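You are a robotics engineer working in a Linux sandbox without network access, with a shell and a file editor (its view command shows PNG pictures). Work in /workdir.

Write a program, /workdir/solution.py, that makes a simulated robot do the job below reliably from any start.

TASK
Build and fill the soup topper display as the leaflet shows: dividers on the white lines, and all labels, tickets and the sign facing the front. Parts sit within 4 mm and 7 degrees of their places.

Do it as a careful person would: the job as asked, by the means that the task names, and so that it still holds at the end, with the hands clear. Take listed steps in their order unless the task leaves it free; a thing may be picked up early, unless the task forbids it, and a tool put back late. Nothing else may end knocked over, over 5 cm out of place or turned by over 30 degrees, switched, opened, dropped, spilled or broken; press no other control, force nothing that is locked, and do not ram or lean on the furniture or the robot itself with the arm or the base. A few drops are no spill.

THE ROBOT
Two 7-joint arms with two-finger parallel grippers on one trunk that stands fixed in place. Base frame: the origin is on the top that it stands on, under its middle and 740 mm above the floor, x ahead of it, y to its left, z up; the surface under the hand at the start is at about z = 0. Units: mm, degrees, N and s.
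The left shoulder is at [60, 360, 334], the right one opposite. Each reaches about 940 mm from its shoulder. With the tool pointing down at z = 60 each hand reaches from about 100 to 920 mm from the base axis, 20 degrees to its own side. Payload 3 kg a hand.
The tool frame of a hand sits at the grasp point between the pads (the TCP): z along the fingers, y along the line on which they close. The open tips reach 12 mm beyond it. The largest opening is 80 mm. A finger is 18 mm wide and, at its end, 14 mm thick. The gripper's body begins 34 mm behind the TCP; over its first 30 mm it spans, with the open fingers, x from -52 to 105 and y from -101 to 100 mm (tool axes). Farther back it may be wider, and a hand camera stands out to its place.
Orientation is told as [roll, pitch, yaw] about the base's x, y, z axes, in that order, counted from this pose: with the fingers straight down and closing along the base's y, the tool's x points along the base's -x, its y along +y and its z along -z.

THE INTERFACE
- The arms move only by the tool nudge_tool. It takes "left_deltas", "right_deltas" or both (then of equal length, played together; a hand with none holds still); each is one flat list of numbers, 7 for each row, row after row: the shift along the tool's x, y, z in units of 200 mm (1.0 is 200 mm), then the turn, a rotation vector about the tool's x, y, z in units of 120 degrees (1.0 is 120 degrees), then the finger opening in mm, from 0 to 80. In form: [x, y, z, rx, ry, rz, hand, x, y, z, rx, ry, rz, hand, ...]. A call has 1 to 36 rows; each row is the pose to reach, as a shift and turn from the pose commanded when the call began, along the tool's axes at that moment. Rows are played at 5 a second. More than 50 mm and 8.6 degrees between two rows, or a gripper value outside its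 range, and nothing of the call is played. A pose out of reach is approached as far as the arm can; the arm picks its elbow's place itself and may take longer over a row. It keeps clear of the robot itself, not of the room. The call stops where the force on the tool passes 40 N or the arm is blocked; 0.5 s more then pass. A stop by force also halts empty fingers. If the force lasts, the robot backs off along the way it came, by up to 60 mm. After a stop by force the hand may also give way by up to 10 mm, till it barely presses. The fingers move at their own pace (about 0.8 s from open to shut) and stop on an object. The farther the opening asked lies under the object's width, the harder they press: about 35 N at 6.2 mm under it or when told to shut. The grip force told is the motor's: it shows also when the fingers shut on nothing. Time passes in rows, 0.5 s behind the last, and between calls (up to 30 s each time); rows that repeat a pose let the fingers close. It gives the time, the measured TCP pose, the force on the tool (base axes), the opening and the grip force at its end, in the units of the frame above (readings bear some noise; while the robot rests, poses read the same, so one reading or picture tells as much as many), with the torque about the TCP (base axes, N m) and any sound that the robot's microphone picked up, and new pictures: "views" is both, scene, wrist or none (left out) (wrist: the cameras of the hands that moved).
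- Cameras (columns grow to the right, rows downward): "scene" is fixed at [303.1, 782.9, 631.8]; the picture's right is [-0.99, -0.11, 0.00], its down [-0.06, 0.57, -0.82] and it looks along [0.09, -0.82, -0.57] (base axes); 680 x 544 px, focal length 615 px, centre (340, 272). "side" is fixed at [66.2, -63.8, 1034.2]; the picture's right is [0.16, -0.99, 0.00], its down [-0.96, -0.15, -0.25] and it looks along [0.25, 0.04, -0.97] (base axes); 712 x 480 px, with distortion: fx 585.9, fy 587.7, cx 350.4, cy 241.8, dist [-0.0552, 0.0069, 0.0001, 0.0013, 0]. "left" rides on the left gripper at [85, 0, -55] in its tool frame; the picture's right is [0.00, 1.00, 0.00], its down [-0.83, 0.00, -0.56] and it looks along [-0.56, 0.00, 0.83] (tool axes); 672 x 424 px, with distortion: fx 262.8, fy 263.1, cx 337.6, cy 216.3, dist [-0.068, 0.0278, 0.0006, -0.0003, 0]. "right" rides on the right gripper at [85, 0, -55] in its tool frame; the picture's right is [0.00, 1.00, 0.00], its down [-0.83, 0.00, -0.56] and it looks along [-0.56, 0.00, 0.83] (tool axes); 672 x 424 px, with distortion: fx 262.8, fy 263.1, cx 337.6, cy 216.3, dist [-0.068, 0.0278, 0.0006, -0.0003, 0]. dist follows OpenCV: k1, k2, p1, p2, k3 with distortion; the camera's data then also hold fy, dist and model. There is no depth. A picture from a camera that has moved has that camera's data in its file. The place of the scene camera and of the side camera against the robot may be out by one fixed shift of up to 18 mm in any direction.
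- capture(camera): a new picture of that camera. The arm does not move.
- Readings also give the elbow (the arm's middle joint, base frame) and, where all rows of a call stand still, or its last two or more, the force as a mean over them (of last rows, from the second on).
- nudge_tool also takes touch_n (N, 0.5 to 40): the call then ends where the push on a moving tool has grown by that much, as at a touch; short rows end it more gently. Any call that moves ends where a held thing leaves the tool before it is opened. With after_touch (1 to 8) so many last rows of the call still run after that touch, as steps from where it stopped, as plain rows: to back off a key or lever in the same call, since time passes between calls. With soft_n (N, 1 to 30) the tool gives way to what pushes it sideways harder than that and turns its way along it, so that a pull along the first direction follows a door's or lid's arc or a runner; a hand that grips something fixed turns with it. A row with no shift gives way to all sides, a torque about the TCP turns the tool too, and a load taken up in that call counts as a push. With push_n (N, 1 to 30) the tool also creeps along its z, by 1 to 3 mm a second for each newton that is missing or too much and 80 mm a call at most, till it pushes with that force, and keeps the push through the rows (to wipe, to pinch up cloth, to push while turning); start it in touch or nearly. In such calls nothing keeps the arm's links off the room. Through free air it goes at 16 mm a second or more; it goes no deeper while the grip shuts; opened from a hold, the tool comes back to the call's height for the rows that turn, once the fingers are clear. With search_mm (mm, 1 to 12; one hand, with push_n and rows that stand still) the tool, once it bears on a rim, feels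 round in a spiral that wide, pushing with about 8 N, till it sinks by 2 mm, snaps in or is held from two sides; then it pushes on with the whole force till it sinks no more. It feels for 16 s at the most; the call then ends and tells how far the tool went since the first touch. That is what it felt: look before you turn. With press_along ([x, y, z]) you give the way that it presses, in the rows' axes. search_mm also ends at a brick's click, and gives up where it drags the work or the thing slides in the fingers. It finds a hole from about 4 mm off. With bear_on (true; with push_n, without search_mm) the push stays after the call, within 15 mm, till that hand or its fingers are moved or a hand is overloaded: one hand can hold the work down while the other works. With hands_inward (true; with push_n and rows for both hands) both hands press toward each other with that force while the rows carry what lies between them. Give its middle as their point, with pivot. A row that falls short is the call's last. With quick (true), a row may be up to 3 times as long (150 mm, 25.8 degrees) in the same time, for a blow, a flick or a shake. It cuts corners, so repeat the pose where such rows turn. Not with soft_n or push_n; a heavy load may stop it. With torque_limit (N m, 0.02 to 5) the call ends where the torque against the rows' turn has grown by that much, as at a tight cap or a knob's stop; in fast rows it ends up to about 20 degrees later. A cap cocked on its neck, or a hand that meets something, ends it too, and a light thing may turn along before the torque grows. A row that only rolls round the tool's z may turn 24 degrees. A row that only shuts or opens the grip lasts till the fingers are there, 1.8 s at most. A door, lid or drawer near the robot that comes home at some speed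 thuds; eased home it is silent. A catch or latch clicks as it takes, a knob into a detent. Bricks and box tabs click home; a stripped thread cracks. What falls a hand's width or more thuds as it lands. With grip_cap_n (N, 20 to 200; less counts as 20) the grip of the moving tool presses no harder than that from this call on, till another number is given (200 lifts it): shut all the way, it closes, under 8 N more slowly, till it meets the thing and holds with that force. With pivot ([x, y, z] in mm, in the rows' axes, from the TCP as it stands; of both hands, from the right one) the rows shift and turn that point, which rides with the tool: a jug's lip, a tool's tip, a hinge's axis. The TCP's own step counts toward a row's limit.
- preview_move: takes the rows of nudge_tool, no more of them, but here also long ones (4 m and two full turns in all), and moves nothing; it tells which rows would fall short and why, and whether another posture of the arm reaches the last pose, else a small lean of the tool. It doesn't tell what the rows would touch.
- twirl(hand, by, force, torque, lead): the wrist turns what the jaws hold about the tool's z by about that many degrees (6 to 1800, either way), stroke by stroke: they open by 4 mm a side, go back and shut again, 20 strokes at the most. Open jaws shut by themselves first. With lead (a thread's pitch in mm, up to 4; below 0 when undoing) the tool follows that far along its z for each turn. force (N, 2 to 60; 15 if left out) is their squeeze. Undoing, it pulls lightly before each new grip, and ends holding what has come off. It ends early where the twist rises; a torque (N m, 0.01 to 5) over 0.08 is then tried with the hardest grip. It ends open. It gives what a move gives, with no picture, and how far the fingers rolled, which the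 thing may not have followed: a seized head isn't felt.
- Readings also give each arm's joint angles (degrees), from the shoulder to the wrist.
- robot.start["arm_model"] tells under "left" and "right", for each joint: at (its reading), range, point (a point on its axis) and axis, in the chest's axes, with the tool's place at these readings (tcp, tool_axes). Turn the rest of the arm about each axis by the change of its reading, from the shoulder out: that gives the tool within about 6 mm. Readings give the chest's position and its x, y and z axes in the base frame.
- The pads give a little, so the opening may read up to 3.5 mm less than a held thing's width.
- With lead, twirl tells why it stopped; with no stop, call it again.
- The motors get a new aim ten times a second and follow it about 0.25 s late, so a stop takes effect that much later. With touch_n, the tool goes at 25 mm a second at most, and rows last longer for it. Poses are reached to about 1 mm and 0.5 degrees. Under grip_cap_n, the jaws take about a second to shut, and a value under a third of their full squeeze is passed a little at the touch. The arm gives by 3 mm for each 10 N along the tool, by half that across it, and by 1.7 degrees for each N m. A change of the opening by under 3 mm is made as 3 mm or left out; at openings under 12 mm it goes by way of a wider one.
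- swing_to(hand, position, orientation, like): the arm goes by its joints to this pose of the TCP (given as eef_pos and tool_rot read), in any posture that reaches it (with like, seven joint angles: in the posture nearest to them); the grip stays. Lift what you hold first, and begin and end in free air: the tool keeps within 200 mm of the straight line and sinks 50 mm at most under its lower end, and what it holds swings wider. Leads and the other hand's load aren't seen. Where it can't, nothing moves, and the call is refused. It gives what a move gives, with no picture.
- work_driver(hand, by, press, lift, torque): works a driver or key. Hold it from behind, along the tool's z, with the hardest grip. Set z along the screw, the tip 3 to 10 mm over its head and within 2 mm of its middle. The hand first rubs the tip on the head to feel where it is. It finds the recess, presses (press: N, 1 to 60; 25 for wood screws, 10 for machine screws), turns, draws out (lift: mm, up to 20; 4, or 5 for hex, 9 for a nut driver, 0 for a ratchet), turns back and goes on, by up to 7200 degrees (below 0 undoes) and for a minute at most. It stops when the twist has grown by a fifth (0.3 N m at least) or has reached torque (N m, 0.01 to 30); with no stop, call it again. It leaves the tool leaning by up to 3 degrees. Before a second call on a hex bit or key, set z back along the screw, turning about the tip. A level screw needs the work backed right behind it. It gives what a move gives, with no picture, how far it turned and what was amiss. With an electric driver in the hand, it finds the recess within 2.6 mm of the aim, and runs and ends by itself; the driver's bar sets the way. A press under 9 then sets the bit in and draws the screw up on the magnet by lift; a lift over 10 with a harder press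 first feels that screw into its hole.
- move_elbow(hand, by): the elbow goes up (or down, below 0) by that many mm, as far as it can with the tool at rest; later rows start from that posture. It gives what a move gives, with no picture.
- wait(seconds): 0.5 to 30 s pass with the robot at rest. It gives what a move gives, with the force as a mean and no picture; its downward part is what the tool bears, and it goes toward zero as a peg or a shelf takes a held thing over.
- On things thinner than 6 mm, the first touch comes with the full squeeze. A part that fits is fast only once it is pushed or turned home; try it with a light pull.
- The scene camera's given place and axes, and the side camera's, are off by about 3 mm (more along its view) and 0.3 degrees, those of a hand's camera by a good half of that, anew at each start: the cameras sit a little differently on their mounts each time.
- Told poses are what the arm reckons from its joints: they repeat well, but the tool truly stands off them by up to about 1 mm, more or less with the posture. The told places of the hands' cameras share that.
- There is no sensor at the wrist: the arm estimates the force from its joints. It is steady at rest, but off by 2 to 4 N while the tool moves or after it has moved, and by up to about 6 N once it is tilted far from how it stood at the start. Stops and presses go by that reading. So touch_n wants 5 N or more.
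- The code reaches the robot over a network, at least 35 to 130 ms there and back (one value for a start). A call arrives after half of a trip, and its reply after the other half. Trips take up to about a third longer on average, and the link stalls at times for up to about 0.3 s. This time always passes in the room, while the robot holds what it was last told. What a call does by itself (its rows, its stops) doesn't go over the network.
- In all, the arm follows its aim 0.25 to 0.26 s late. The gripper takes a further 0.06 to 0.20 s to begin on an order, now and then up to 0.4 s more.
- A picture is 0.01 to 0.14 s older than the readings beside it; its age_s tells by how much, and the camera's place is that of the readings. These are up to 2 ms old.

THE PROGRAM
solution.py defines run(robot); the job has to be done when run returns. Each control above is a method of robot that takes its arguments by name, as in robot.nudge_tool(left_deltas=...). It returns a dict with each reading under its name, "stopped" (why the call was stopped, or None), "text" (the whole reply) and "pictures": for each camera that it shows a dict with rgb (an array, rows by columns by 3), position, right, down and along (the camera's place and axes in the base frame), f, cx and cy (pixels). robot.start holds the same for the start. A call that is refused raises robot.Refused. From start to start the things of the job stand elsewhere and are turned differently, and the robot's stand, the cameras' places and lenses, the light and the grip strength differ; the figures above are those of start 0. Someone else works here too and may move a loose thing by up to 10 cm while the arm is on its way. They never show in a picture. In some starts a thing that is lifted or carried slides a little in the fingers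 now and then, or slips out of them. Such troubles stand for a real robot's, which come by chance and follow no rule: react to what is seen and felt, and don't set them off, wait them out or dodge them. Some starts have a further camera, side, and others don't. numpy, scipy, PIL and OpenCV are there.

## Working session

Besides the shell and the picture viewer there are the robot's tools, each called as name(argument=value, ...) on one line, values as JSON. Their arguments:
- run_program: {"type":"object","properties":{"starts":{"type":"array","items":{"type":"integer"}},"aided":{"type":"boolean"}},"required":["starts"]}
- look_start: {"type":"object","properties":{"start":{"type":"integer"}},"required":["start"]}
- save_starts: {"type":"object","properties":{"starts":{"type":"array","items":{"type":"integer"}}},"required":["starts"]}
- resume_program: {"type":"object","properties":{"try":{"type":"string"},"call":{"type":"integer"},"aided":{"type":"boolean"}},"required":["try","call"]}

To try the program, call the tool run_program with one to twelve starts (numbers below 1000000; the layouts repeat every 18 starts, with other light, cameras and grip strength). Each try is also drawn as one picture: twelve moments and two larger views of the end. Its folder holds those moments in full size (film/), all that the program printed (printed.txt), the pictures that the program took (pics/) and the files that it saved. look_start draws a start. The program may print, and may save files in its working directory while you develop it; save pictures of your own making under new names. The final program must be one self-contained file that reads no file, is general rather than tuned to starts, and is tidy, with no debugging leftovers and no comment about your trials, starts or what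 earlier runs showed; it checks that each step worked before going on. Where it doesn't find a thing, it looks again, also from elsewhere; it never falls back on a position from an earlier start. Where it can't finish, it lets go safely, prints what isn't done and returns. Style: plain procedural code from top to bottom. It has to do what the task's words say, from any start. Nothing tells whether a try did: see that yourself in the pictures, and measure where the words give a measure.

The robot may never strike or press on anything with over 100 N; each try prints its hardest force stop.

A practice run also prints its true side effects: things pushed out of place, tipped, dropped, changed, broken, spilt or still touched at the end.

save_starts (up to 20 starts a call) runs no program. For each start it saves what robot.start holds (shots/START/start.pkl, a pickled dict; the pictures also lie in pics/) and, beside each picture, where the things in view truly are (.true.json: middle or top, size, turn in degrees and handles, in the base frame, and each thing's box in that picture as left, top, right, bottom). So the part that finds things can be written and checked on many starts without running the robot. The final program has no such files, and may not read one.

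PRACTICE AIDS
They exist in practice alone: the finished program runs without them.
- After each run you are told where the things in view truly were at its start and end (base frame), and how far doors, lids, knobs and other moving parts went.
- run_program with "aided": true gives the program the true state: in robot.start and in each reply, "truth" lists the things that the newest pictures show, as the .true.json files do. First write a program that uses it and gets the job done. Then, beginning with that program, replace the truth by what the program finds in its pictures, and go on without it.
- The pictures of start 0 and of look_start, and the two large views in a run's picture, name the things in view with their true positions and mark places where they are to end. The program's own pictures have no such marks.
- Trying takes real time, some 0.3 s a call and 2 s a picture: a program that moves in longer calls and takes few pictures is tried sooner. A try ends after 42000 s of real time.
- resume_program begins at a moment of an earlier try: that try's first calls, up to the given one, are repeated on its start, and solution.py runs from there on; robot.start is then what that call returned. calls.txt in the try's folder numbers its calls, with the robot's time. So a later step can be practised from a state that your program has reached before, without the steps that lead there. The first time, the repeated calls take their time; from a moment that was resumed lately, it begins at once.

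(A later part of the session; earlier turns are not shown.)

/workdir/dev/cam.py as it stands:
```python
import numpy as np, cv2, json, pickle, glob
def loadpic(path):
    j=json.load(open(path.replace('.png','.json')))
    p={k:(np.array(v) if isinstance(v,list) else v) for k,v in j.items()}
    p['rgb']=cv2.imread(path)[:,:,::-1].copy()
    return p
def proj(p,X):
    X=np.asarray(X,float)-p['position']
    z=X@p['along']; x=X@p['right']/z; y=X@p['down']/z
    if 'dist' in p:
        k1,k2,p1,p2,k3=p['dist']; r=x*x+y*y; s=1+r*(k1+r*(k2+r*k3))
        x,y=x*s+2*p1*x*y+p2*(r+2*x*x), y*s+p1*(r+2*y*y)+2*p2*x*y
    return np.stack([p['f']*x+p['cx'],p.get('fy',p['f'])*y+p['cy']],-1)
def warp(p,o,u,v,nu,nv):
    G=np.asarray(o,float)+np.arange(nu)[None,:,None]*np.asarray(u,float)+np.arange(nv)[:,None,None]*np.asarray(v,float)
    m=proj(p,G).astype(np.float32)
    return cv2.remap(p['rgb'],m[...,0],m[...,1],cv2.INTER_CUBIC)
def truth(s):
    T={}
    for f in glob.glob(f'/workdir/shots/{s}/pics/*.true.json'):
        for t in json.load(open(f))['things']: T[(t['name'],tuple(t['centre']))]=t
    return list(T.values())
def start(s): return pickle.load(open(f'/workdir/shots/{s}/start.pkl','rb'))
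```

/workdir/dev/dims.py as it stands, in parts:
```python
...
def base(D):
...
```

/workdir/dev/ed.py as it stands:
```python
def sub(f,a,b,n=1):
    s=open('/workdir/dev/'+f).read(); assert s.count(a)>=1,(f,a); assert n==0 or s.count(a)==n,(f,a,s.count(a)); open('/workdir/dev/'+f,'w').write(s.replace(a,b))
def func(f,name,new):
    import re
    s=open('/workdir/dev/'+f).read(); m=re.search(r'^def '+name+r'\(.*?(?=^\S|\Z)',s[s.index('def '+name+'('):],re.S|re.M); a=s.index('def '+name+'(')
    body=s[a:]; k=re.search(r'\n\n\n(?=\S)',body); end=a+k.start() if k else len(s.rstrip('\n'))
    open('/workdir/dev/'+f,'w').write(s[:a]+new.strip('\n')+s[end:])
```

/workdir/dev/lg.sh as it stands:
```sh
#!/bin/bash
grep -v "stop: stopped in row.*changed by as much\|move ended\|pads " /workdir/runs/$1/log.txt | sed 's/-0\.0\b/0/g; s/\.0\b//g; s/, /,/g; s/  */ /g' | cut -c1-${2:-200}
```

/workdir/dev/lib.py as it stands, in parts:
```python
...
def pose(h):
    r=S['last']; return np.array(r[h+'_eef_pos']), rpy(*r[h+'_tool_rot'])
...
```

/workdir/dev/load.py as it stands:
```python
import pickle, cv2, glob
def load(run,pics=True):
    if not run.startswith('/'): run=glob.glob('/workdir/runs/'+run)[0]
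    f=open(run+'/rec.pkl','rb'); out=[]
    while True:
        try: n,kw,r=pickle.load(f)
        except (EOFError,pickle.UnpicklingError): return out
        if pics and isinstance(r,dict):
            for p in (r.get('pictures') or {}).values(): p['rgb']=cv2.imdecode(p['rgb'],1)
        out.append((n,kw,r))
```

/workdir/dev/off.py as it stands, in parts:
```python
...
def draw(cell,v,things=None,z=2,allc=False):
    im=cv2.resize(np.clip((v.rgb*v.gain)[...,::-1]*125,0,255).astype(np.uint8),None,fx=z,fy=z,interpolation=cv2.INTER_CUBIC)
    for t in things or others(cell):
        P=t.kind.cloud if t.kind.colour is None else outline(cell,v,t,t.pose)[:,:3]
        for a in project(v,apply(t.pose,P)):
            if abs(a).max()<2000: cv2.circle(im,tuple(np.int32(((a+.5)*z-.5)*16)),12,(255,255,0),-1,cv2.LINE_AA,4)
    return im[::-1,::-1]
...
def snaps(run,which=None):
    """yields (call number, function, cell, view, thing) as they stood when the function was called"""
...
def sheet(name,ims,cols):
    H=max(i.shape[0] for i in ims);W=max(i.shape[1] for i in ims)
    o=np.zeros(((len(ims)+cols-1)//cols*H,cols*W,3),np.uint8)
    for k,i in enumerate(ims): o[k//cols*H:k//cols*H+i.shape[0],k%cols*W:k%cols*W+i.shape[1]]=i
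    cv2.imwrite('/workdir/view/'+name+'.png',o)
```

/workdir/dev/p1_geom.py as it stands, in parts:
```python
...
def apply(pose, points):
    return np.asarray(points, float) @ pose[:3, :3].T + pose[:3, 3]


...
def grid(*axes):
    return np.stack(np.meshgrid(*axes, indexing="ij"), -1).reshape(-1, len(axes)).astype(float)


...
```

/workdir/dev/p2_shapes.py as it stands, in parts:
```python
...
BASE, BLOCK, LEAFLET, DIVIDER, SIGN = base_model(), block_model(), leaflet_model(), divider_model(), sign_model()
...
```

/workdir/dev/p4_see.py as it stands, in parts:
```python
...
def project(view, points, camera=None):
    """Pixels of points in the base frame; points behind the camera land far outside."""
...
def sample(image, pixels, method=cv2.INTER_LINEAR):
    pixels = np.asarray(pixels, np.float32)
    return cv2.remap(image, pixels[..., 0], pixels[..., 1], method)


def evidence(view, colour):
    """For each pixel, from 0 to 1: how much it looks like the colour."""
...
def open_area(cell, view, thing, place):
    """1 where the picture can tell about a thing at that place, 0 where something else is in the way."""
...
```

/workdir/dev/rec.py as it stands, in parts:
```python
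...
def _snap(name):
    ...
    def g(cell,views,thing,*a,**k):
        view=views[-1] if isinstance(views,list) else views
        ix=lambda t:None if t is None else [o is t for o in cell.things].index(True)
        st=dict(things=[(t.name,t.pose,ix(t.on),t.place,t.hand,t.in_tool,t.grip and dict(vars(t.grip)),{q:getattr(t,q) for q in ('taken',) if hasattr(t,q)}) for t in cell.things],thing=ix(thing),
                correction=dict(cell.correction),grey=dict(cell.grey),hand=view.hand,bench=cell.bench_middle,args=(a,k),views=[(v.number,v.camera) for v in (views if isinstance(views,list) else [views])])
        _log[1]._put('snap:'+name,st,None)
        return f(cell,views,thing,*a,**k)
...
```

View /workdir/runs/015_start0/film.png

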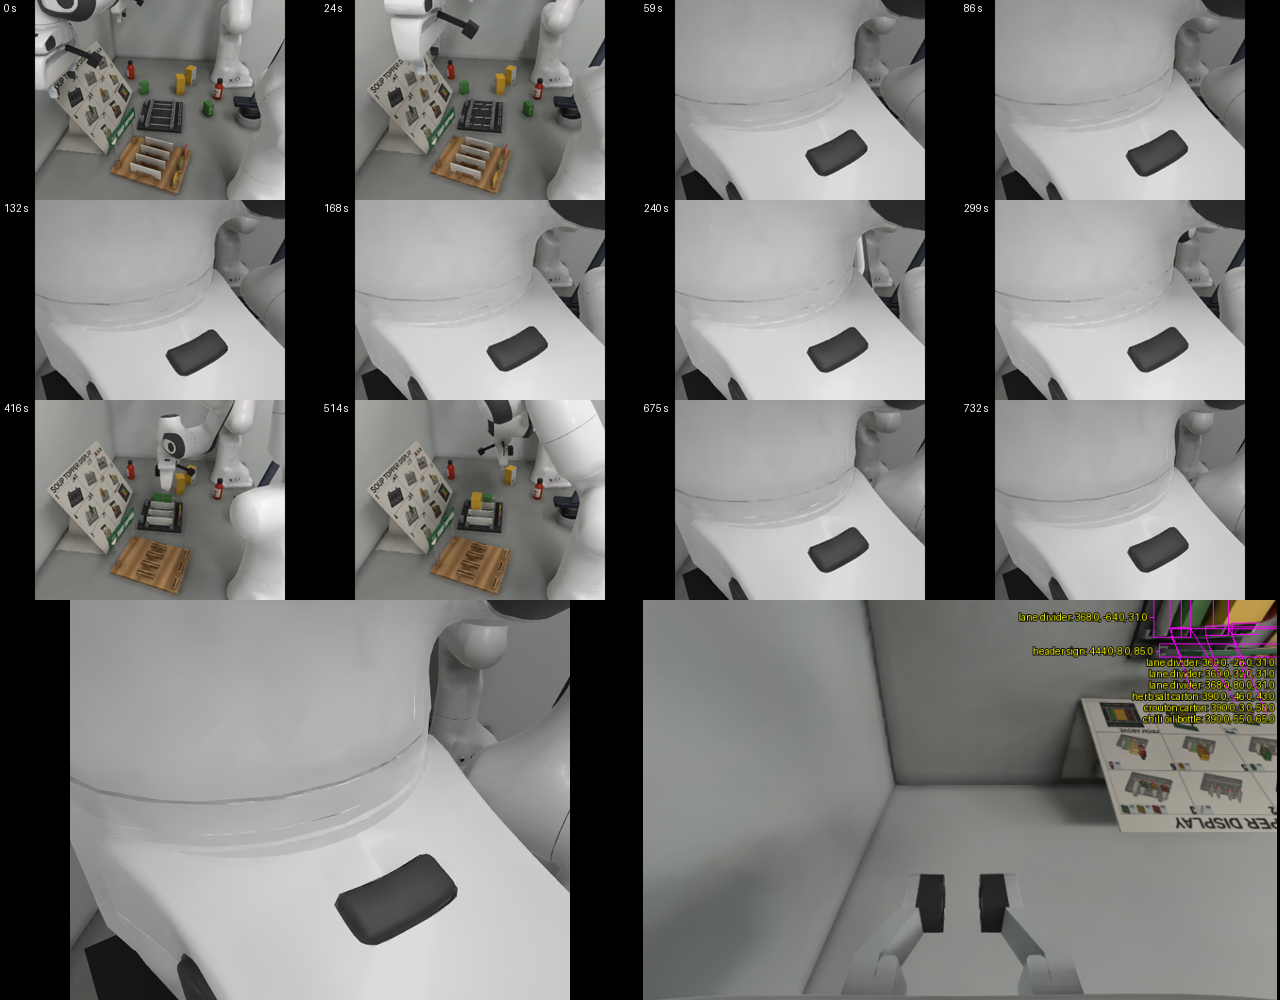

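```bash
cd /workdir && bash dev/lg.sh 015_start8 190 | grep -B6 -A28 -m1 "SETBACK" | cut -c1-170; echo; bash dev/lg.sh 015_start12 190 | grep  "SLIP\|SLID\|SETBACK\|AGAIN\|refound\|searched\|STAND" | head -24
```

```text
[47] block [334.5,266.6,-0.3] -13.4 support 0.99 swell -0.38
[47] divider [330.5,246.2,9.5] -13.4 support 1 ERR [2.7,-0.9,-0.5] -0.4 tilt 0.6/0
[50] gripped 4 32.4 [0.3,-2.2,-0.2]
[53] stop: stopped in row 17 (right hand): the held thing left the tool; the commanded pose is now the measured one
[53] text: heard: thud
[53] SLIP divider [419.7,30.2,102.3] 0
[53] SETBACK the divider left the fingers
[67] might be [400.9,129.3,1.3] up [-0.1,1,0.2] support 0.16 match 0.69 10383 print 0.000 score 0.69 ERR [-17.1,49.3,-29.7] -4.3 tilt 81.1/0
[67] might be [400.6,129.4,1.1] up [0.1,-1,0.2] support 0.16 match 0.69 10321 print 0.000 score 0.66 ERR [-17.4,49.4,-29.9] -4.6 tilt 79.6/0
[67] might be [400.9,129.2,1.4] up [-0.1,-1,-0.2] support 0.16 match 0.69 10371 print 0.000 score 0.68 ERR [-17.1,49.2,-29.6] -4.3 tilt 99.8/0
[67] might be [400.8,129.6,1.2] up [0.1,1,-0.2] support 0.15 match 0.69 10382 print 0.000 score 0.68 ERR [-17.2,49.6,-29.8] -4 tilt 99.7/0
[67] might be [393.4,132,-4] up [0.1,0.9,-0.4] support 0.11 match 0.71 8818 print 0.000 score 0.26 ERR [-24.6,52,-35] -15.5 tilt 116.4/0
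[67] might be [393.9,132.8,-2.8] up [-0.2,-0.9,-0.4] support 0.12 match 0.71 8951 print 0.000 score 0.29 ERR [-24.1,52.8,-33.8] -15.3 tilt 113.8/0
[67] might be [393.9,133.2,-3.5] up [0.2,-0.9,0.4] support 0.11 match 0.71 9032 print 0.000 score 0.28 ERR [-24.1,53.2,-34.5] -15 tilt 68.9/0
[67] might be [394,133.2,-3.5] up [-0.2,0.9,0.4] support 0.11 match 0.71 9032 print 0.000 score 0.28 ERR [-24,53.2,-34.5] -15.1 tilt 68.9/0
[67] might be [400.2,129.5,7.1] up [-0.1,1,-0.1] support 0.21 match 0.65 11161 print 0.000 score 0.86 ERR [-17.8,49.5,-23.9] -4.3 tilt 93.1/0
[67] might be [400.2,129.5,7.2] up [0.1,-1,-0.1] support 0.20 match 0.65 11160 print 0.000 score 0.85 ERR [-17.8,49.5,-23.8] -4.2 tilt 93.4/0
[67] might be [400.2,129.5,7] up [-0.1,-1,0.1] support 0.21 match 0.65 11157 print 0.000 score 0.86 ERR [-17.8,49.5,-24] -4.2 tilt 87.1/0
[67] might be [400.1,129.5,7.1] up [0.1,1,0] support 0.21 match 0.65 11161 print 0.000 score 0.86 ERR [-17.9,49.5,-23.9] -4.3 tilt 87.2/0
[70] unwound [-23,-29,-22,131,-11,76,0] [11,-44,-46,129,-31,84,17] (0.458257569495527,0.24523377098950938)
[73] unwound [42,-14,-29,120,0,101,15] [0,-12,7,120,6,102,7] (0.5,0.19999999999981224)
[91] might be [301.2,-102,22.5] up [-0.2,1,0.3] support 0.08 match 0.90 8142 print 0.000 score 0.98 ERR [-116.8,-134,-8.5] -29.2 tilt 75.5/0
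[91] might be [302.2,-102.6,23.9] up [0.2,-0.9,0.3] support 0.07 match 0.90 8148 print 0.000 score 0.98 ERR [-115.8,-134.6,-7.1] -28.5 tilt 72.2/0
[91] might be [301.2,-102.1,22.5] up [-0.2,-1,-0.2] support 0.07 match 0.90 8141 print 0.000 score 0.97 ERR [-116.8,-134.1,-8.5] -29.1 tilt 104.4/0
[91] might be [302,-102.6,23.7] up [0.2,0.9,-0.3] support 0.07 match 0.90 8161 print 0.000 score 0.96 ERR [-116,-134.6,-7.3] -28.6 tilt 106.6/0
[91] might be [305.5,-105.8,22.7] up [0.2,0.9,-0.3] support 0.07 match 0.91 8088 print 0.000 score 0.98 ERR [-112.5,-137.8,-8.3] -28.3 tilt 105.9/0
[91] might be [304.7,-105.2,22] up [-0.2,-1,-0.2] support 0.07 match 0.91 8092 print 0.000 score 0.98 ERR [-113.3,-137.2,-9] -28.3 tilt 104.2/0
[91] might be [304.7,-105.2,22] up [0.2,-1,0.2] support 0.07 match 0.91 8095 print 0.000 score 0.99 ERR [-113.3,-137.2,-9] -28.3 tilt 76.1/0
[91] might be [304.7,-105.7,22] up [-0.2,0.9,0.3] support 0.07 match 0.92 8052 print 0.000 score 0.99 ERR [-113.3,-137.7,-9] -28.3 tilt 73.1/0
[91] might be [304.9,-105.4,22.2] up [-0.2,1,0.3] support 0.08 match 0.91 8095 print 0.000 score 0.99 ERR [-113.1,-137.4,-8.8] -28.2 tilt 75/0
[91] might be [305,-105.4,22.2] up [0.2,-1,0.3] support 0.07 match 0.91 8095 print 0.000 score 0.99 ERR [-113,-137.4,-8.8] -28.2 tilt 75.2/0
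[91] might be [304.9,-105.5,22.8] up [-0.2,-1,-0.3] support 0.08 match 0.91 8116 print 0.000 score 0.98 ERR [-113.1,-137.5,-8.2] -27.8 tilt 105/0
[91] might be [305,-104.9,22.8] up [0.2,0.9,-0.3] support 0.07 match 0.91 8088 print 0.000 score 0.97 ERR [-113,-136.9,-8.2] -27.3 tilt 107/0
[91] arm cannot follow right [217.7,-104.2,156.6] [-59,24,92,171,82,-33,-46] -161.8
[95] unwound [24,-18,24,161,21,44,31] [49,-17,-2,162,9,42,40] (0.34641016151376397,0.16292396364500353)

[31] searched: short 0.5 lateral [0.4,-2.9] [12.8,-2.1,7.9]
[33] SETBACK the right hand was stopped
[58] SETBACK there is no clear way for the right hand
[68] searched: short 0 lateral [1.9,-2.5] [-0.5,-0.6,0.4]
[93] searched: short 0.4 lateral [-0.8,-1.1] [-0.4,-0.5,0.4]
[172] searched: short 0.6 lateral [0.3,-0.4] [-1.3,-0.1,0.5]
[218] held red ticket 0.60 0.67 [2.2,0,-1.5,0.1,-4.4,0] px 4 SLID ERR [-0.1,3.5,0.9] 0.1 tilt 0.1/0 ERR [-0.1,2.4,2.4] 0.1 tilt 4.4/0
[220] held red ticket 0.62 0.90 [-0.8,0,3.1,0,4.2,0] px 4.4 SLID ERR [0.5,2.5,2.5] -0.4 tilt 0.2/4 ERR [0.4,2.2,-0.5] -0.4 tilt 4.1/4
[390] SETBACK the sign is not where it was
[431] SETBACK the sign is not to be seen
[447] refound sign [503.5,234.8,184.1] up [-0.1,0,-1] None ERR [6.5,-0.2,101.1] -0.1 tilt 176.1/4
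[447] STAND UP sign
[447] SETBACK the fallen sign cannot be taken up
[447] STAND UP sign
[447] SETBACK the fallen sign cannot be taken up
[447] STAND UP sign
[447] SETBACK the fallen sign cannot be taken up
[447] STAND UP sign
[447] SETBACK the fallen sign cannot be taken up
[447] STAND UP sign
[447] SETBACK the fallen sign cannot be taken up
[447] STAND UP sign
[447] SETBACK the fallen sign cannot be taken up
[447] STAND UP sign
```

```bash
cd /workdir/dev && cat > t25.py <<'EOF'
# views and colour evidence of a find_anyhow call:  RUN call
from off import *
for n,f,cell,v,t in snaps(sys.argv[1],'find_anyhow'):
    if n!=int(sys.argv[2]): continue
    print([ (x['name'],x['centre'],x['yaw'],x['tilt']) for x in cell.robot.truth or [] if t.name.split()[-1] in x['name']])
    ims=[]
    for v in cell.views[:4]:
        ims.append(np.clip((v.rgb*v.gain)[::-1,::-1,::-1]*125,0,255).astype(np.uint8))
        e=evidence(v,t.kind.colour); a=open_area(cell,v,t,apply(t.last_pose,t.kind.heart))
        ims.append(np.uint8(np.dstack([e*255,e*255,np.maximum(e*255,(1-a)*120)])[::-1,::-1]))
    sheet('a',ims,2); break
EOF
rm -f ../view/a.png; python3 t25.py 015_start8 67
```

```text
[('lane divider', [347.0, 330.0, 29.0], -103.0, 0), ('lane divider', [338.0, 289.0, 29.0], -103.0, 0), ('lane divider', [418.0, 32.0, 31.0], -90.0, 0), ('lane divider', [418.0, 80.0, 31.0], 90.0, 0)]Traceback (most recent call last):
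  File "/workdir/dev/t25.py", line 9, in <module>
    e=evidence(v,t.kind.colour); a=open_area(cell,v,t,apply(t.last_pose,t.kind.heart))
                                                      ~~~~~^^^^^^^^^^^^^^^^^^^^^^^^^^
  File "/workdir/dev/p1_geom.py", line 17, in apply
    return np.asarray(points, float) @ pose[:3, :3].T + pose[:3, 3]
                                       ~~~~^^^^^^^^
TypeError: 'NoneType' object is not subscriptable
```

View /workdir/view/a.png

```text
The path /workdir/view/a.png does not exist. Please provide a valid path.
```

```bash
cd /workdir/dev && python3 - <<'EOF'
from ed import *
sub('rec.py',"for q in ('taken',) if hasattr","for q in ('last_pose',) if hasattr")
sub('t25.py',"apply(t.last_pose,t.kind.heart)","cell.base.pose[:3,3]")
EOF
rm -f ../view/a.png; python3 t25.py 015_start8 67
```

```text
[('lane divider', [347.0, 330.0, 29.0], -103.0, 0), ('lane divider', [338.0, 289.0, 29.0], -103.0, 0), ('lane divider', [418.0, 32.0, 31.0], -90.0, 0), ('lane divider', [418.0, 80.0, 31.0], 90.0, 0)]
```

View /workdir/view/a.png

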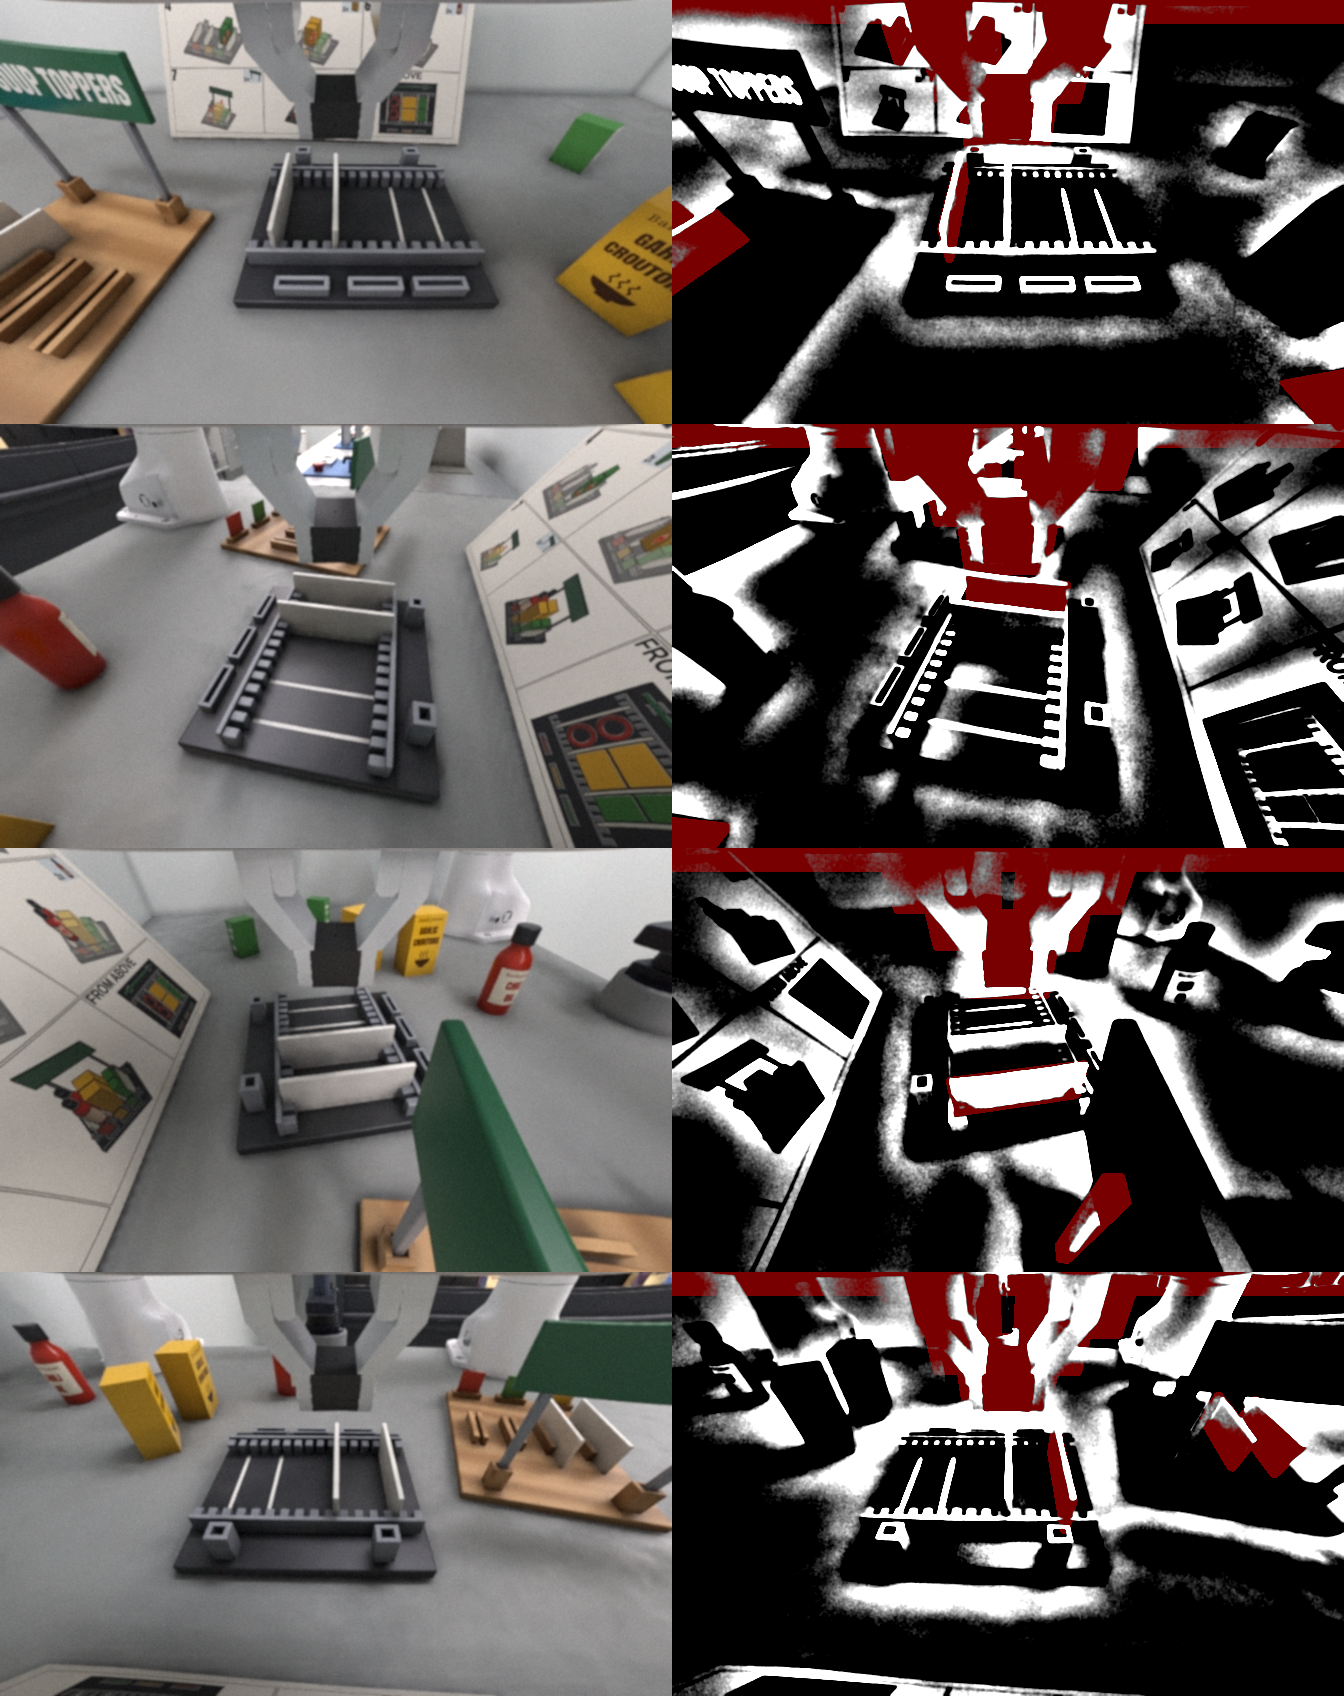

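```bash
cd /workdir/dev && cat > t26.py <<'EOF'
from off import *
def st(c): 
    v=c.max(1); return 'V %.2f warm %.3f(%.3f) g %.3f sat %.2f'%(np.median(v),np.median((c[:,0]-c[:,2])/v),np.std((c[:,0]-c[:,2])/v),np.median((c[:,1]-(c[:,0]+c[:,2])/2)/v),np.median(1-c.min(1)/v))
for run in sys.argv[1:]:
  k=0
  for n,f,cell,v,t in snaps(run,'locate'):
    if t.kind is not DIVIDER or len(cell.views)<2 or t.place[1,3]<70: continue
    k+=1
    if k!=1: continue
    for v in cell.views:
        rgb=cv2.GaussianBlur(v.rgb*v.gain,(0,0),1.2); S=lambda P:sample(rgb,project(v,P)[None])[0]
        side=np.sign((v.camera[:3,3]-t.pose[:3,3])@t.pose[:3,1])
        print(run,n,'face',st(S(apply(t.pose,grid(np.arange(-25,25,3),(2*side,),np.arange(22,34,2))))),'| bench',st(S(apply(cell.base.pose,grid(np.arange(-130,-100,3),np.arange(-50,50,5),(0,))))),'| base',st(S(apply(cell.base.pose,grid(np.arange(-20,20,3),np.arange(-20,10,3),(12,))))))
EOF
python3 t26.py 015_start0 015_start8 015_start9 015_start12
```

```text
015_start0 40 face V 0.77 warm 0.060(0.008) g 0.009 sat 0.06 | bench V 1.12 warm -0.002(0.006) g -0.003 sat 0.01 | base V 0.48 warm -0.057(0.014) g -0.021 sat 0.06
015_start0 40 face V 1.12 warm 0.036(0.007) g -0.006 sat 0.04 | bench V 1.12 warm 0.001(0.007) g -0.002 sat 0.01 | base V 0.46 warm -0.057(0.013) g -0.022 sat 0.06
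015_start8 43 face V 0.66 warm 0.062(0.007) g 0.012 sat 0.06 | bench V 1.16 warm -0.002(0.004) g -0.006 sat 0.01 | base V 0.46 warm -0.078(0.009) g -0.031 sat 0.08
015_start8 43 face V 1.32 warm 0.054(0.002) g -0.007 sat 0.05 | bench V 1.04 warm 0.004(0.006) g -0.003 sat 0.01 | base V 0.36 warm -0.073(0.009) g -0.024 sat 0.07
015_start9 39 face V 0.74 warm 0.057(0.006) g 0.006 sat 0.06 | bench V 1.18 warm -0.002(0.004) g -0.002 sat 0.01 | base V 0.47 warm -0.056(0.010) g -0.027 sat 0.06
015_start9 39 face V 1.20 warm 0.041(0.003) g -0.004 sat 0.04 | bench V 1.03 warm -0.002(0.005) g 0.002 sat 0.01 | base V 0.36 warm -0.051(0.012) g -0.022 sat 0.05
015_start12 79 face V 0.66 warm 0.033(0.006) g 0.016 sat 0.03 | bench V 1.17 warm 0.002(0.004) g -0.005 sat 0.01 | base V 0.46 warm -0.077(0.012) g -0.032 sat 0.08
015_start12 79 face V 1.20 warm 0.038(0.003) g -0.007 sat 0.04 | bench V 1.02 warm -0.001(0.006) g -0.002 sat 0.01 | base V 0.35 warm -0.088(0.013) g -0.023 sat 0.09
```

```bash
cd /workdir && grep pads runs/015_start12/log.txt; grep -v "pads\|found\|stop: stopped in row.*changed by as much" runs/015_start12/log.txt | sed 's/-0\.0\b/0/g; s/\.0\b//g; s/, /,/g; s/  */ /g' | cut -c1-190 | head -48
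```

```text
[5]   pads left [-0.36, -1.11, -3.16, -0.0, -0.0, -0.29] 1.00
[5]   pads left [-0.29, -1.14, -3.16, -0.0, -0.0, -0.27] 0.98
[13]   pads right [0.85, -0.4, 0.59, 0.0, -0.0, -0.18] 1.00
[13]   pads right [0.83, -0.37, 0.71, 0.0, -0.0, -0.2] 0.99
[13]   pads right [0.82, -0.38, 0.76, 0.0, 0.0, -0.24] 1.00
[13] tickets [[0,0.48,0],[0,0.11,0.64],[0.72,0,0]]
[13] STEP divider [0,72] 23.9 
[13] try divider right [355.4,254.4,41,0,20,166.7] [417.7,80.8,43,0,20,180.1] width 4 cost 47.3 room 1.2
[18] block [359,275.4,-0.3] -13.5 support 0.96 swell -0.78
[18] divider [354.5,254.9,9.9] -13.5 support 1 ERR [-0.4,0,-0.1] -0.5 tilt 0.2/0
[21] gripped 4.1 37 [-0.9,-1.2,0.8]
[26] base [417.5,8.2,-0.6] -0.1 support 0.78 swell -0.14
[26] held divider 0.78 0.92 [0.5,0,0,0,0.5,0] px 0.4 ERR [-1.2,0.4,0.1] 0.3 tilt 0.2/0 
[26] off aim [-0.7,1.1,1.1,0,-0.1,0.4]
[28] base [417.5,7.9,-0.7] 0 support 0.80 swell -0.14
[28] held divider 0.78 0.93 [0.5,0,-0.1,0,0.4,0] px 0.4 ERR [-0.9,0.1,0.5] -0.2 tilt 0.5/0 
[28] off aim [-0.6,-0.1,-0.4,-0.2,0.1,-0.2]
[30] move ended right 14.9 0.2 [417.7,79.9,40.4,0,20,179.9] [31.6,31.4,18.4,123.9,-65.8,26.5,-73.3] [-0.4,-1.4,0.1]
[30] lowered: short 13.4 lateral [0,0.4] [-0.4,-1.4,0.1] 4.1
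[31] searched: short 0.5 lateral [0.4,-2.9] [12.8,-2.1,7.9]
[33] move ended right 7.8 0.4 [404,76.5,104.9,-0.9,20.1,178.8] [29.3,23.2,22.6,129.5,-59,27.4,-76.8] [0.5,-2.1,-0.8]
[33] SETBACK the right hand was stopped
[34] STEP divider [0,24] 87.6 
[34] try divider right [344.3,214.1,40.7,0,0,-13.5] [417.7,31.9,42.3,0,0.2,0] width 4 cost 0.1 room 8.1
[35] unwound [25,15,27,131,-47,30,-86] [76,14,-22,133,-26,23,-100] (0.5385164807134567,0.14142134726121763)
[36] preview: 19 right hand would fall short: row 7,8,9,10,11,12,13,14,15 (row 7: joint 7 at its end (1 is at the shoulder); short by 3 mm and 33 degrees; another posture of t
[36] try divider right [344.3,214.1,40.7,0,0,-13.5] [417.7,31.9,42.3,0,-0.2,180] width 4 cost 10.3 room 8.1
[37] unwound [76,14,-22,133,-26,23,-100] [76,14,-22,133,-26,23,-100] (0.09999999999999432,1.7075472925031877e-06)
[38] preview: 22 right hand would fall short: row 7,8,9,10,11,12,13 (row 7: joint 7 at its end (1 is at the shoulder); short by 3 mm and 33 degrees; another posture of the arm r
[38] try divider right [363.9,295.8,40.7,0,0,-13.5] [417.7,31.9,42.3,0,0.2,0] width 4 cost 12.2 room 8.1
[39] unwound [76,14,-22,133,-26,23,-100] [76,14,-22,133,-26,23,-100] (0.10000000000002274,1.7075472925031877e-06)
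[40] preview: 19 right hand would fall short: row 7,8,9,10,11,12,13,14,15 (row 7: joint 7 at its end (1 is at the shoulder); short by 5 mm and 39 degrees; another posture of t
[40] try divider right [344.3,214.1,40.7,0,10,-13.5] [417.7,31.9,42.3,0,10.2,0] width 4 cost 14.2 room 6.9
[41] unwound [76,14,-22,133,-26,23,-100] [76,14,-22,133,-26,23,-100] (0,1.7075472925031877e-06)
[42] preview: 19 right hand would fall short: row 7,8,9,10,11,12,13,14,15 (row 7: joint 2,7 at its end (1 is at the shoulder); short by 3 mm and 37 degrees; another posture o
[42] try divider left [344.3,214.1,40.7,0,0,-13.5] [417.7,31.9,42.3,0,0.2,0] width 4 cost 15.1 room 8.1
[43] unwound [76,14,-22,133,-26,23,-100] [76,14,-22,133,-26,23,-100] (0,1.7075472925031877e-06)
[46] unwound [-18,-30,-26,131,-13,77,1] [12,-44,-47,129,-31,84,17] (0.424264068711958,0.24516259192857628)
[46] arm cannot follow left [348.9,211.8,108.2] [84,-19,-71,166,-49,26,47] 392.3
[46] try divider left [363.9,295.8,40.7,0,0,-13.5] [417.7,31.9,42.3,0,0.2,0] width 4 cost 15.1 room 8.1
[47] unwound [12,-44,-47,129,-31,84,17] [9,-43,-46,129,-29,83,16] (0.0999999999999659,0)
[47] arm cannot follow left [363.9,295.8,40.7] [41,11,-16,165,49,4,-37] 278.4
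[47] try divider left [373.7,336.7,40.7,0,0,-13.5] [417.7,31.9,42.3,0,0.2,0] width 4 cost 15.1 room 8.1
[48] unwound [9,-43,-46,129,-29,83,16] [7,-41,-44,130,-27,82,14] (0.14142135623734164,0)
[48] arm cannot follow left [373.7,336.7,40.7] [35,12,-17,165,49,4,-45] 293.5
[48] try divider right [363.9,295.8,40.7,0,0,-13.5] [417.7,31.9,42.3,0,-0.2,180] width 4 cost 22.3 room 8.1
[49] unwound [39,-23,-37,112,-14,86,4] [0,-17,-5,112,-2,84,-6] (0.7348469228349426,0.09999999997833166)
[53] block [360.9,275.3,-0.5] -13.4 support 1.00 swell -0.94
[53] divider [365.7,295.8,9.4] -13.4 support 1 ERR [0.7,-0.3,-0.6] -0.4 tilt 0.3/0
[56] gripped 4.1 36.7 [-1,-0.2,0.5]
[58] preview: 11 right hand would fall short: row 7,8,9,10,11 (row 7: the arm would meet the robot's body; short by 9 mm and 69 degrees; another posture of the arm reaches the las
[58] SETBACK there is no clear way for the right hand
[59] put away divider [356.1,254.8,9.5] 0
```

```bash
cd /workdir/dev && cat calls.py; python3 - <<'EOF'
from load import load
import numpy as np
R=[r for r in load('015_start12',False) if not r[0].startswith('snap')]
print({k:np.round(v,0).tolist() for k,v in R[0][2]['arm_model']['right'].items() if k=='range'}, np.round(R[0][2]['arm_model']['left']['range'],0).tolist())
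for i in (30,31,32,33,68,69,70,93,94,95):
    n,kw,r=R[i]; print(i,n,{k:(len(v)//7 if 'delta' in k else v) for k,v in kw.items()},r['time_s'],r['right_eef_pos'],r['right_tool_rot'],r['right_ft_force'],r['right_grip_width']); 
    print('    ',[l[:250] for l in r['text'].split('\n') if not l.startswith(('left','right_','chest','time'))][:2])
EOF
```

```text
import sys,numpy as np
from load import load
R=[r for r in load(sys.argv[1],False)[1:] if not r[0].startswith('snap') and isinstance(r[2],dict)]
a,b=int(sys.argv[2]),int(sys.argv[3]); w=sys.argv[4] if len(sys.argv)>4 else None
for i in range(a,b+1):
    n,kw,r=R[i-1]
    h='left' if 'left_deltas' in kw or kw.get('camera')=='left' else 'right'
    rows=len(kw.get(h+'_deltas',[]))//7
    print(i,n[:5],h,rows,{k:v for k,v in kw.items() if 'deltas' not in k and k!='camera'},*[r.get(k) for k in ('time_s',h+'_eef_pos',h+'_tool_rot',h+'_grip_width',h+'_grasp_force',h+'_ft_force')] if n!='capture' else '',(r.get('stopped') or '')[:70])
    if w and r.get('truth') and n=='capture': print('     ',[(t['centre'],t['yaw'],t['tilt']) for t in r['truth'] if w in t['name']])
{'range': [[-164.0, 164.0], [-99.0, 99.0], [-164.0, 164.0], [6.0, 174.0], [-164.0, 164.0], [-33.0, 179.0], [-209.0, 119.0]]} [[-164.0, 164.0], [-99.0, 99.0], [-164.0, 164.0], [6.0, 174.0], [-164.0, 164.0], [-33.0, 179.0], [-209.0, 119.0]]
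30 nudge_tool {'right_deltas': 19, 'touch_n': 7} 64.2 [417.7, 80.3, 55.3] [0.2, 20.1, 180.0] [-0.4, -1.4, 0.1] 4.1
     ["right joints allow a turn about the tool's z of: [280.0, -140.0]", "stopped in row 9 (right hand): the force on the tool changed by as much as was asked; the commanded pose now lies on the row's line, as far along as the tool got"]
31 nudge_tool {'right_deltas': 2, 'push_n': 8, 'search_mm': 4, 'press_along': [-0.34365969458561607, -0.0032780506801028684, 0.9390885308111582]} 82.2 [418.1, 77.0, 42.4] [-0.9, 20.2, 178.7] [12.8, -2.1, 7.9] 4.1
     ["right joints allow a turn about the tool's z of: [280.0, -140.0]", 'the right tool went since the first touch: [0.5, -3.3, -0.4]']
32 nudge_tool {'right_deltas': 3} 84.0 [418.1, 77.2, 42.4] [-0.9, 20.1, 178.8] [0.2, -1.3, -0.1] 12.9
     ["right joints allow a turn about the tool's z of: [280.0, -140.0]"]
33 nudge_tool {'right_deltas': 8} 86.2 [397.2, 76.8, 101.0] [-0.8, 19.7, 178.8] [0.5, -2.1, -0.8] 12.9
     ["right joints allow a turn about the tool's z of: [270.0, -140.0]"]
68 nudge_tool {'right_deltas': 2, 'push_n': 8, 'search_mm': 4, 'press_along': [0.001745328365898309, -0.003490646098658944, 0.9999923845803574]} 138.9 [359.6, 251.7, 40.1] [0.7, 0.0, -13.4] [-0.5, -0.6, 0.4] 4.1
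     ["right joints allow a turn about the tool's z of: [70.0, -320.0]", 'the right tool went since the first touch: [1.6, -2.5, -0.1]']
69 nudge_tool {'right_deltas': 3} 140.3 [359.4, 251.8, 40.1] [0.7, 0.0, -13.4] [-0.5, -0.6, 0.6] 12.9
     ["right joints allow a turn about the tool's z of: [70.0, -320.0]"]
70 nudge_tool {'right_deltas': 8} 142.5 [358.3, 251.7, 104.9] [0.7, 0.0, -13.4] [-0.7, 0.7, -0.7] 12.9
     ["right joints allow a turn about the tool's z of: [70.0, -320.0]"]
93 nudge_tool {'right_deltas': 2, 'push_n': 8, 'search_mm': 4, 'press_along': [0.008726535498373935, -0.005235764461960768, 0.9999482158335472]} 176.7 [418.5, 28.5, 43.6] [1.0, -0.5, -0.5] [-0.4, -0.5, 0.4] 4.1
     ["right joints allow a turn about the tool's z of: [110.0, -300.0]", 'the right tool went since the first touch: [-0.9, -1.4, -0.1]']
94 nudge_tool {'right_deltas': 3} 178.1 [418.6, 28.5, 43.5] [1.0, -0.5, -0.5] [0.1, -0.5, -0.1] 12.9
     ["right joints allow a turn about the tool's z of: [110.0, -300.0]"]
95 nudge_tool {'right_deltas': 7} 180.1 [418.6, 27.6, 108.5] [1.0, -0.5, -0.5] [-1.6, 0.0, 0.1] 12.9
     ["right joints allow a turn about the tool's z of: [110.0, -300.0]"]
```

```bash
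cd /workdir/dev && python3 - <<'EOF'
from load import load
import numpy as np
R=[r for r in load('015_start12',False) if not r[0].startswith('snap')]
for i in (32,33,34):
    n,kw,r=R[i]; print(i,np.round(np.reshape(kw['right_deltas'],(-1,7))[:,:3]*200,1).tolist(),r['right_eef_pos'],r['right_tool_rot'],r['right_joint angles'])
print(R[33][2]['text'][:100])
EOF
cd ..; bash dev/lg.sh 015_start12 190 | awk '/STEP red/{f=1} f' | head -22;  bash dev/lg.sh 015_start12 190 | awk '/STEP sign/{f=1} f' | grep -v "might be" | head -30
```

```text
32 [[-0.0, -0.0, 0.0], [-0.0, -0.0, 0.0], [-0.0, -0.0, 0.0]] [418.1, 77.2, 42.4] [-0.9, 20.1, 178.8] [32.4, 32.9, 16.8, 123.5, -68.8, 24.7, -69.7]
33 [[2.7, -0.0, -7.5], [5.5, 0.0, -15.0], [8.2, 0.0, -22.5], [8.2, 0.0, -32.8], [8.2, 0.0, -43.0], [8.2, 0.0, -53.3], [8.2, 0.0, -63.5], [8.2, 0.0, -63.5]] [397.2, 76.8, 101.0] [-0.8, 19.7, 178.8] [29.3, 23.2, 22.6, 129.5, -59.0, 27.4, -76.8]
34 [[6.6, -0.3, -18.5], [13.3, -0.5, -37.0], [19.9, -0.8, -55.5], [19.9, -0.8, -55.5]] [397.3, 77.5, 159.9] [-0.8, 19.7, 178.8] [25.4, 15.0, 27.9, 131.7, -47.4, 30.6, -86.7]
time_s: 86.2
left_eef_pos: [319.1, 679.6, 430.1]
left_tool_rot: [-0.1, -0.2, 39.9]
left_ft_force: [1
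[206] STEP red ticket [-79,48] 346.5 
[206] try red ticket right [250.7,235.1,44.6,0,0,76.7] [340.4,53.5,45.9,-0.1,0.1,89.4] width 3 cost 9.2 room 3.9
[207] unwound [29,9,28,131,-23,44,115] [65,8,-8,132,-15,42,109] (0.20000000000001705,0.16091298280083854)
[210] block [360.5,274.8,-0.2] -13.2 support 0.72 swell -0.36
[210] red ticket [251.3,237.6,10.1] -13 support 1 ERR [1.2,2.7,0.1] 0 tilt 0.3/0
[213] gripped 2.7 37.3 [-0.5,-0.8,1]
[218] base [418.9,5.7,-1] -0.5 support 0.87 swell -0.09
[218] held red ticket 0.60 0.67 [2.2,0,-1.5,0.1,-4.4,0] px 4 SLID ERR [-0.1,3.5,0.9] 0.1 tilt 0.1/0 ERR [-0.1,2.4,2.4] 0.1 tilt 4.4/0
[218] off aim [-2.8,0.5,1.5,-0.1,4.3,-0.4]
[220] base [418.8,5.8,-0.9] -0.6 support 0.84 swell -0.10
[220] held red ticket 0.62 0.90 [-0.8,0,3.1,0,4.2,0] px 4.4 SLID ERR [0.5,2.5,2.5] -0.4 tilt 0.2/4 ERR [0.4,2.2,-0.5] -0.4 tilt 4.1/4
[220] off aim [1,0.3,-3.2,0.1,-4.3,0.3]
[222] base [418.8,5.8,-0.9] -0.5 support 0.87 swell -0.03
[222] held red ticket 0.80 0.82 [4,0,-4.1,0,-2.1,0] px 0.8 ERR [0.1,1.6,-0.4] 0.3 tilt 0.3/0 
[222] off aim [0.1,0.1,0.3,-0.1,0.1,-0.2]
[224] lowered: short -0.1 lateral [0.2,0.7] [-2.3,1.5,4.3] 2.7
[227] base [418.8,6,-0.8] -0.5 support 0.89 swell -0.13
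[227] red ticket [340.4,54.4,11.2] -0.3 support 1 ERR [0.4,1.4,-0.8] -0.3 tilt 0.1/0
[233] base [418.9,6.2,-0.8] -0.6 support 0.95 swell -0.06
[233] base [419.1,4.5,-0.9] -0.6 support 0.86 swell -0.09
[233] divider [418.9,28.7,11.6] -0.6 support 1 ERR [0.8,-0.3,-0.4] 0.4 tilt 0.1/0
[233] divider [419.3,77,11.4] -0.9 support 0.9 ERR [1.2,-0.1,-0.6] 0.1 tilt 0.4/0
[387] STEP sign [75,0] 612.8 
[387] try sign right [450.2,228.1,143.7,0,0,76.8] [493.6,-20.9,145.4,-0.2,0.1,89.4] width 6 cost 7.4 room 30
[390] block [360.5,274.5,-0.1] -13.2 support 0.82 swell -0.38
[390] sign [455.9,252.7,9.7] -16.4 support 0.3 ERR [-0.5,2.6,-0.3] -3.4 tilt 1.3/3
[390] SETBACK the sign is not where it was
[391] unwound [38,36,22,86,-15,59,-11] [54,34,2,87,-1,57,-19] (0.509901951359283,0.2236067750412148)
[402] unwound [27,50,41,80,-33,51,-186] [46,42,14,82,-7,46,-199] (0.8124038404636024,0.10000000000019954)
[408] unwound [5,-39,-43,129,-26,82,12] [3,-38,-42,129,-24,81,11] (0.36055512754635477,1.2074182697257333e-06)
[415] unwound [52,-26,-20,133,-30,68,-96] [-1,-27,25,134,-6,61,-115] (0.37416573867738046,0.25847160755338616)
[418] unwound [-15,3,49,100,0,112,4] [-4,2,37,100,0,112,4] (0.33166247903548685,0.10000000000019954)
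[420] unwound [34,-21,-34,112,-12,85,2] [1,-17,-7,112,-2,84,-5] (1.170469991071947,0.09999999997104236)
[431] SETBACK the sign is not to be seen
[435] unwound [40,37,29,97,-38,49,88] [67,33,-2,99,-14,43,75] (0.8062257748298726,0.09999999999291025)
[439] unwound [23,33,29,106,-10,36,-44] [40,29,11,106,6,36,-55] (0.28284271247460296,0.15553896241546616)
[444] unwound [30,47,35,81,-27,50,-188] [46,42,14,82,-7,46,-199] (0.10000000000002274,0.2000000000034569)
[447] refound sign [503.5,234.8,184.1] up [-0.1,0,-1] None ERR [6.5,-0.2,101.1] -0.1 tilt 176.1/4
[447] STAND UP sign
[447] SETBACK the fallen sign cannot be taken up
[447] STAND UP sign
[447] SETBACK the fallen sign cannot be taken up
[447] STAND UP sign
[447] SETBACK the fallen sign cannot be taken up
[447] STAND UP sign
[447] SETBACK the fallen sign cannot be taken up
[447] STAND UP sign
[447] SETBACK the fallen sign cannot be taken up
[447] STAND UP sign
[447] SETBACK the fallen sign cannot be taken up
[447] STAND UP sign
[447] SETBACK the fallen sign cannot be taken up
```

```bash
cd /workdir/dev && python3 calls.py 015_start12 388 404 sign | cut -c1-170; python3 - <<'EOF'
from off import *
ims=[]
for n,f,cell,v,t in snaps('015_start12','locate'):
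    if n in (210,390): ims.append(draw(cell,v,[t,cell.block],z=2))
sheet('a',ims,1)
EOF
```

```text
388 previ right 16 {} None None None None None None 
389 nudge right 21 {} 618.5 [450.9, 227.4, 209.0] [0.0, -0.2, 76.6] 29.6 0.1 [-0.3, -0.2, 0.3] 
390 captu right 0 {} 
      [([458.0, 250.0, 83.0], -103.0, 3)]
391 swing right 0 {'hand': 'right', 'position': [450.9, 227.4, 209.0], 'like': [np.float64(56.31505285539375), np.float64(36.7), 0, np.float64(86.9), 0, np.float64(59.3),
392 previ right 5 {} None None None None None None 
393 nudge right 15 {} 623.8 [368.6, 253.2, 157.2] [-0.2, -12.0, -0.1] 29.6 0.0 [0.4, -1.3, -0.8] 
394 captu right 0 {} 
      [([458.0, 250.0, 83.0], -103.0, 3)]
395 previ right 5 {} None None None None None None 
396 nudge right 18 {} 628.2 [470.0, 166.3, 157.7] [0.0, -12.2, 100.2] 29.6 0.0 [-0.7, 0.3, -0.7] 
397 captu right 0 {} 
      [([496.0, 234.0, 83.0], -88.0, 4)]
398 previ right 5 {} None None None None None None 
399 nudge right 20 {} 633.0 [464.1, 256.9, 174.4] [0.4, 5.3, -133.1] 29.6 0.0 [1.3, -2.4, -0.8] 
400 nudge right 7 {} 635.0 [462.0, 281.2, 180.2] [-0.2, 10.3, -100.3] 29.6 0.0 [1.1, -1.9, -0.4] 
401 captu right 0 {} 
      [([497.0, 235.0, 83.0], -88.0, 4)]
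402 swing right 0 {'hand': 'right', 'position': [462.0, 281.2, 180.2], 'like': [np.float64(56.790751946539736), np.float64(50.2), 0, np.float64(80.8), 0, np.float64(51.8)
403 previ right 5 {} None None None None None None 
404 nudge right 15 {} 640.3 [485.0, 250.9, 178.8] [0.2, 9.9, -179.8] 29.6 0.1 [0.8, -0.6, -1.4] 
```

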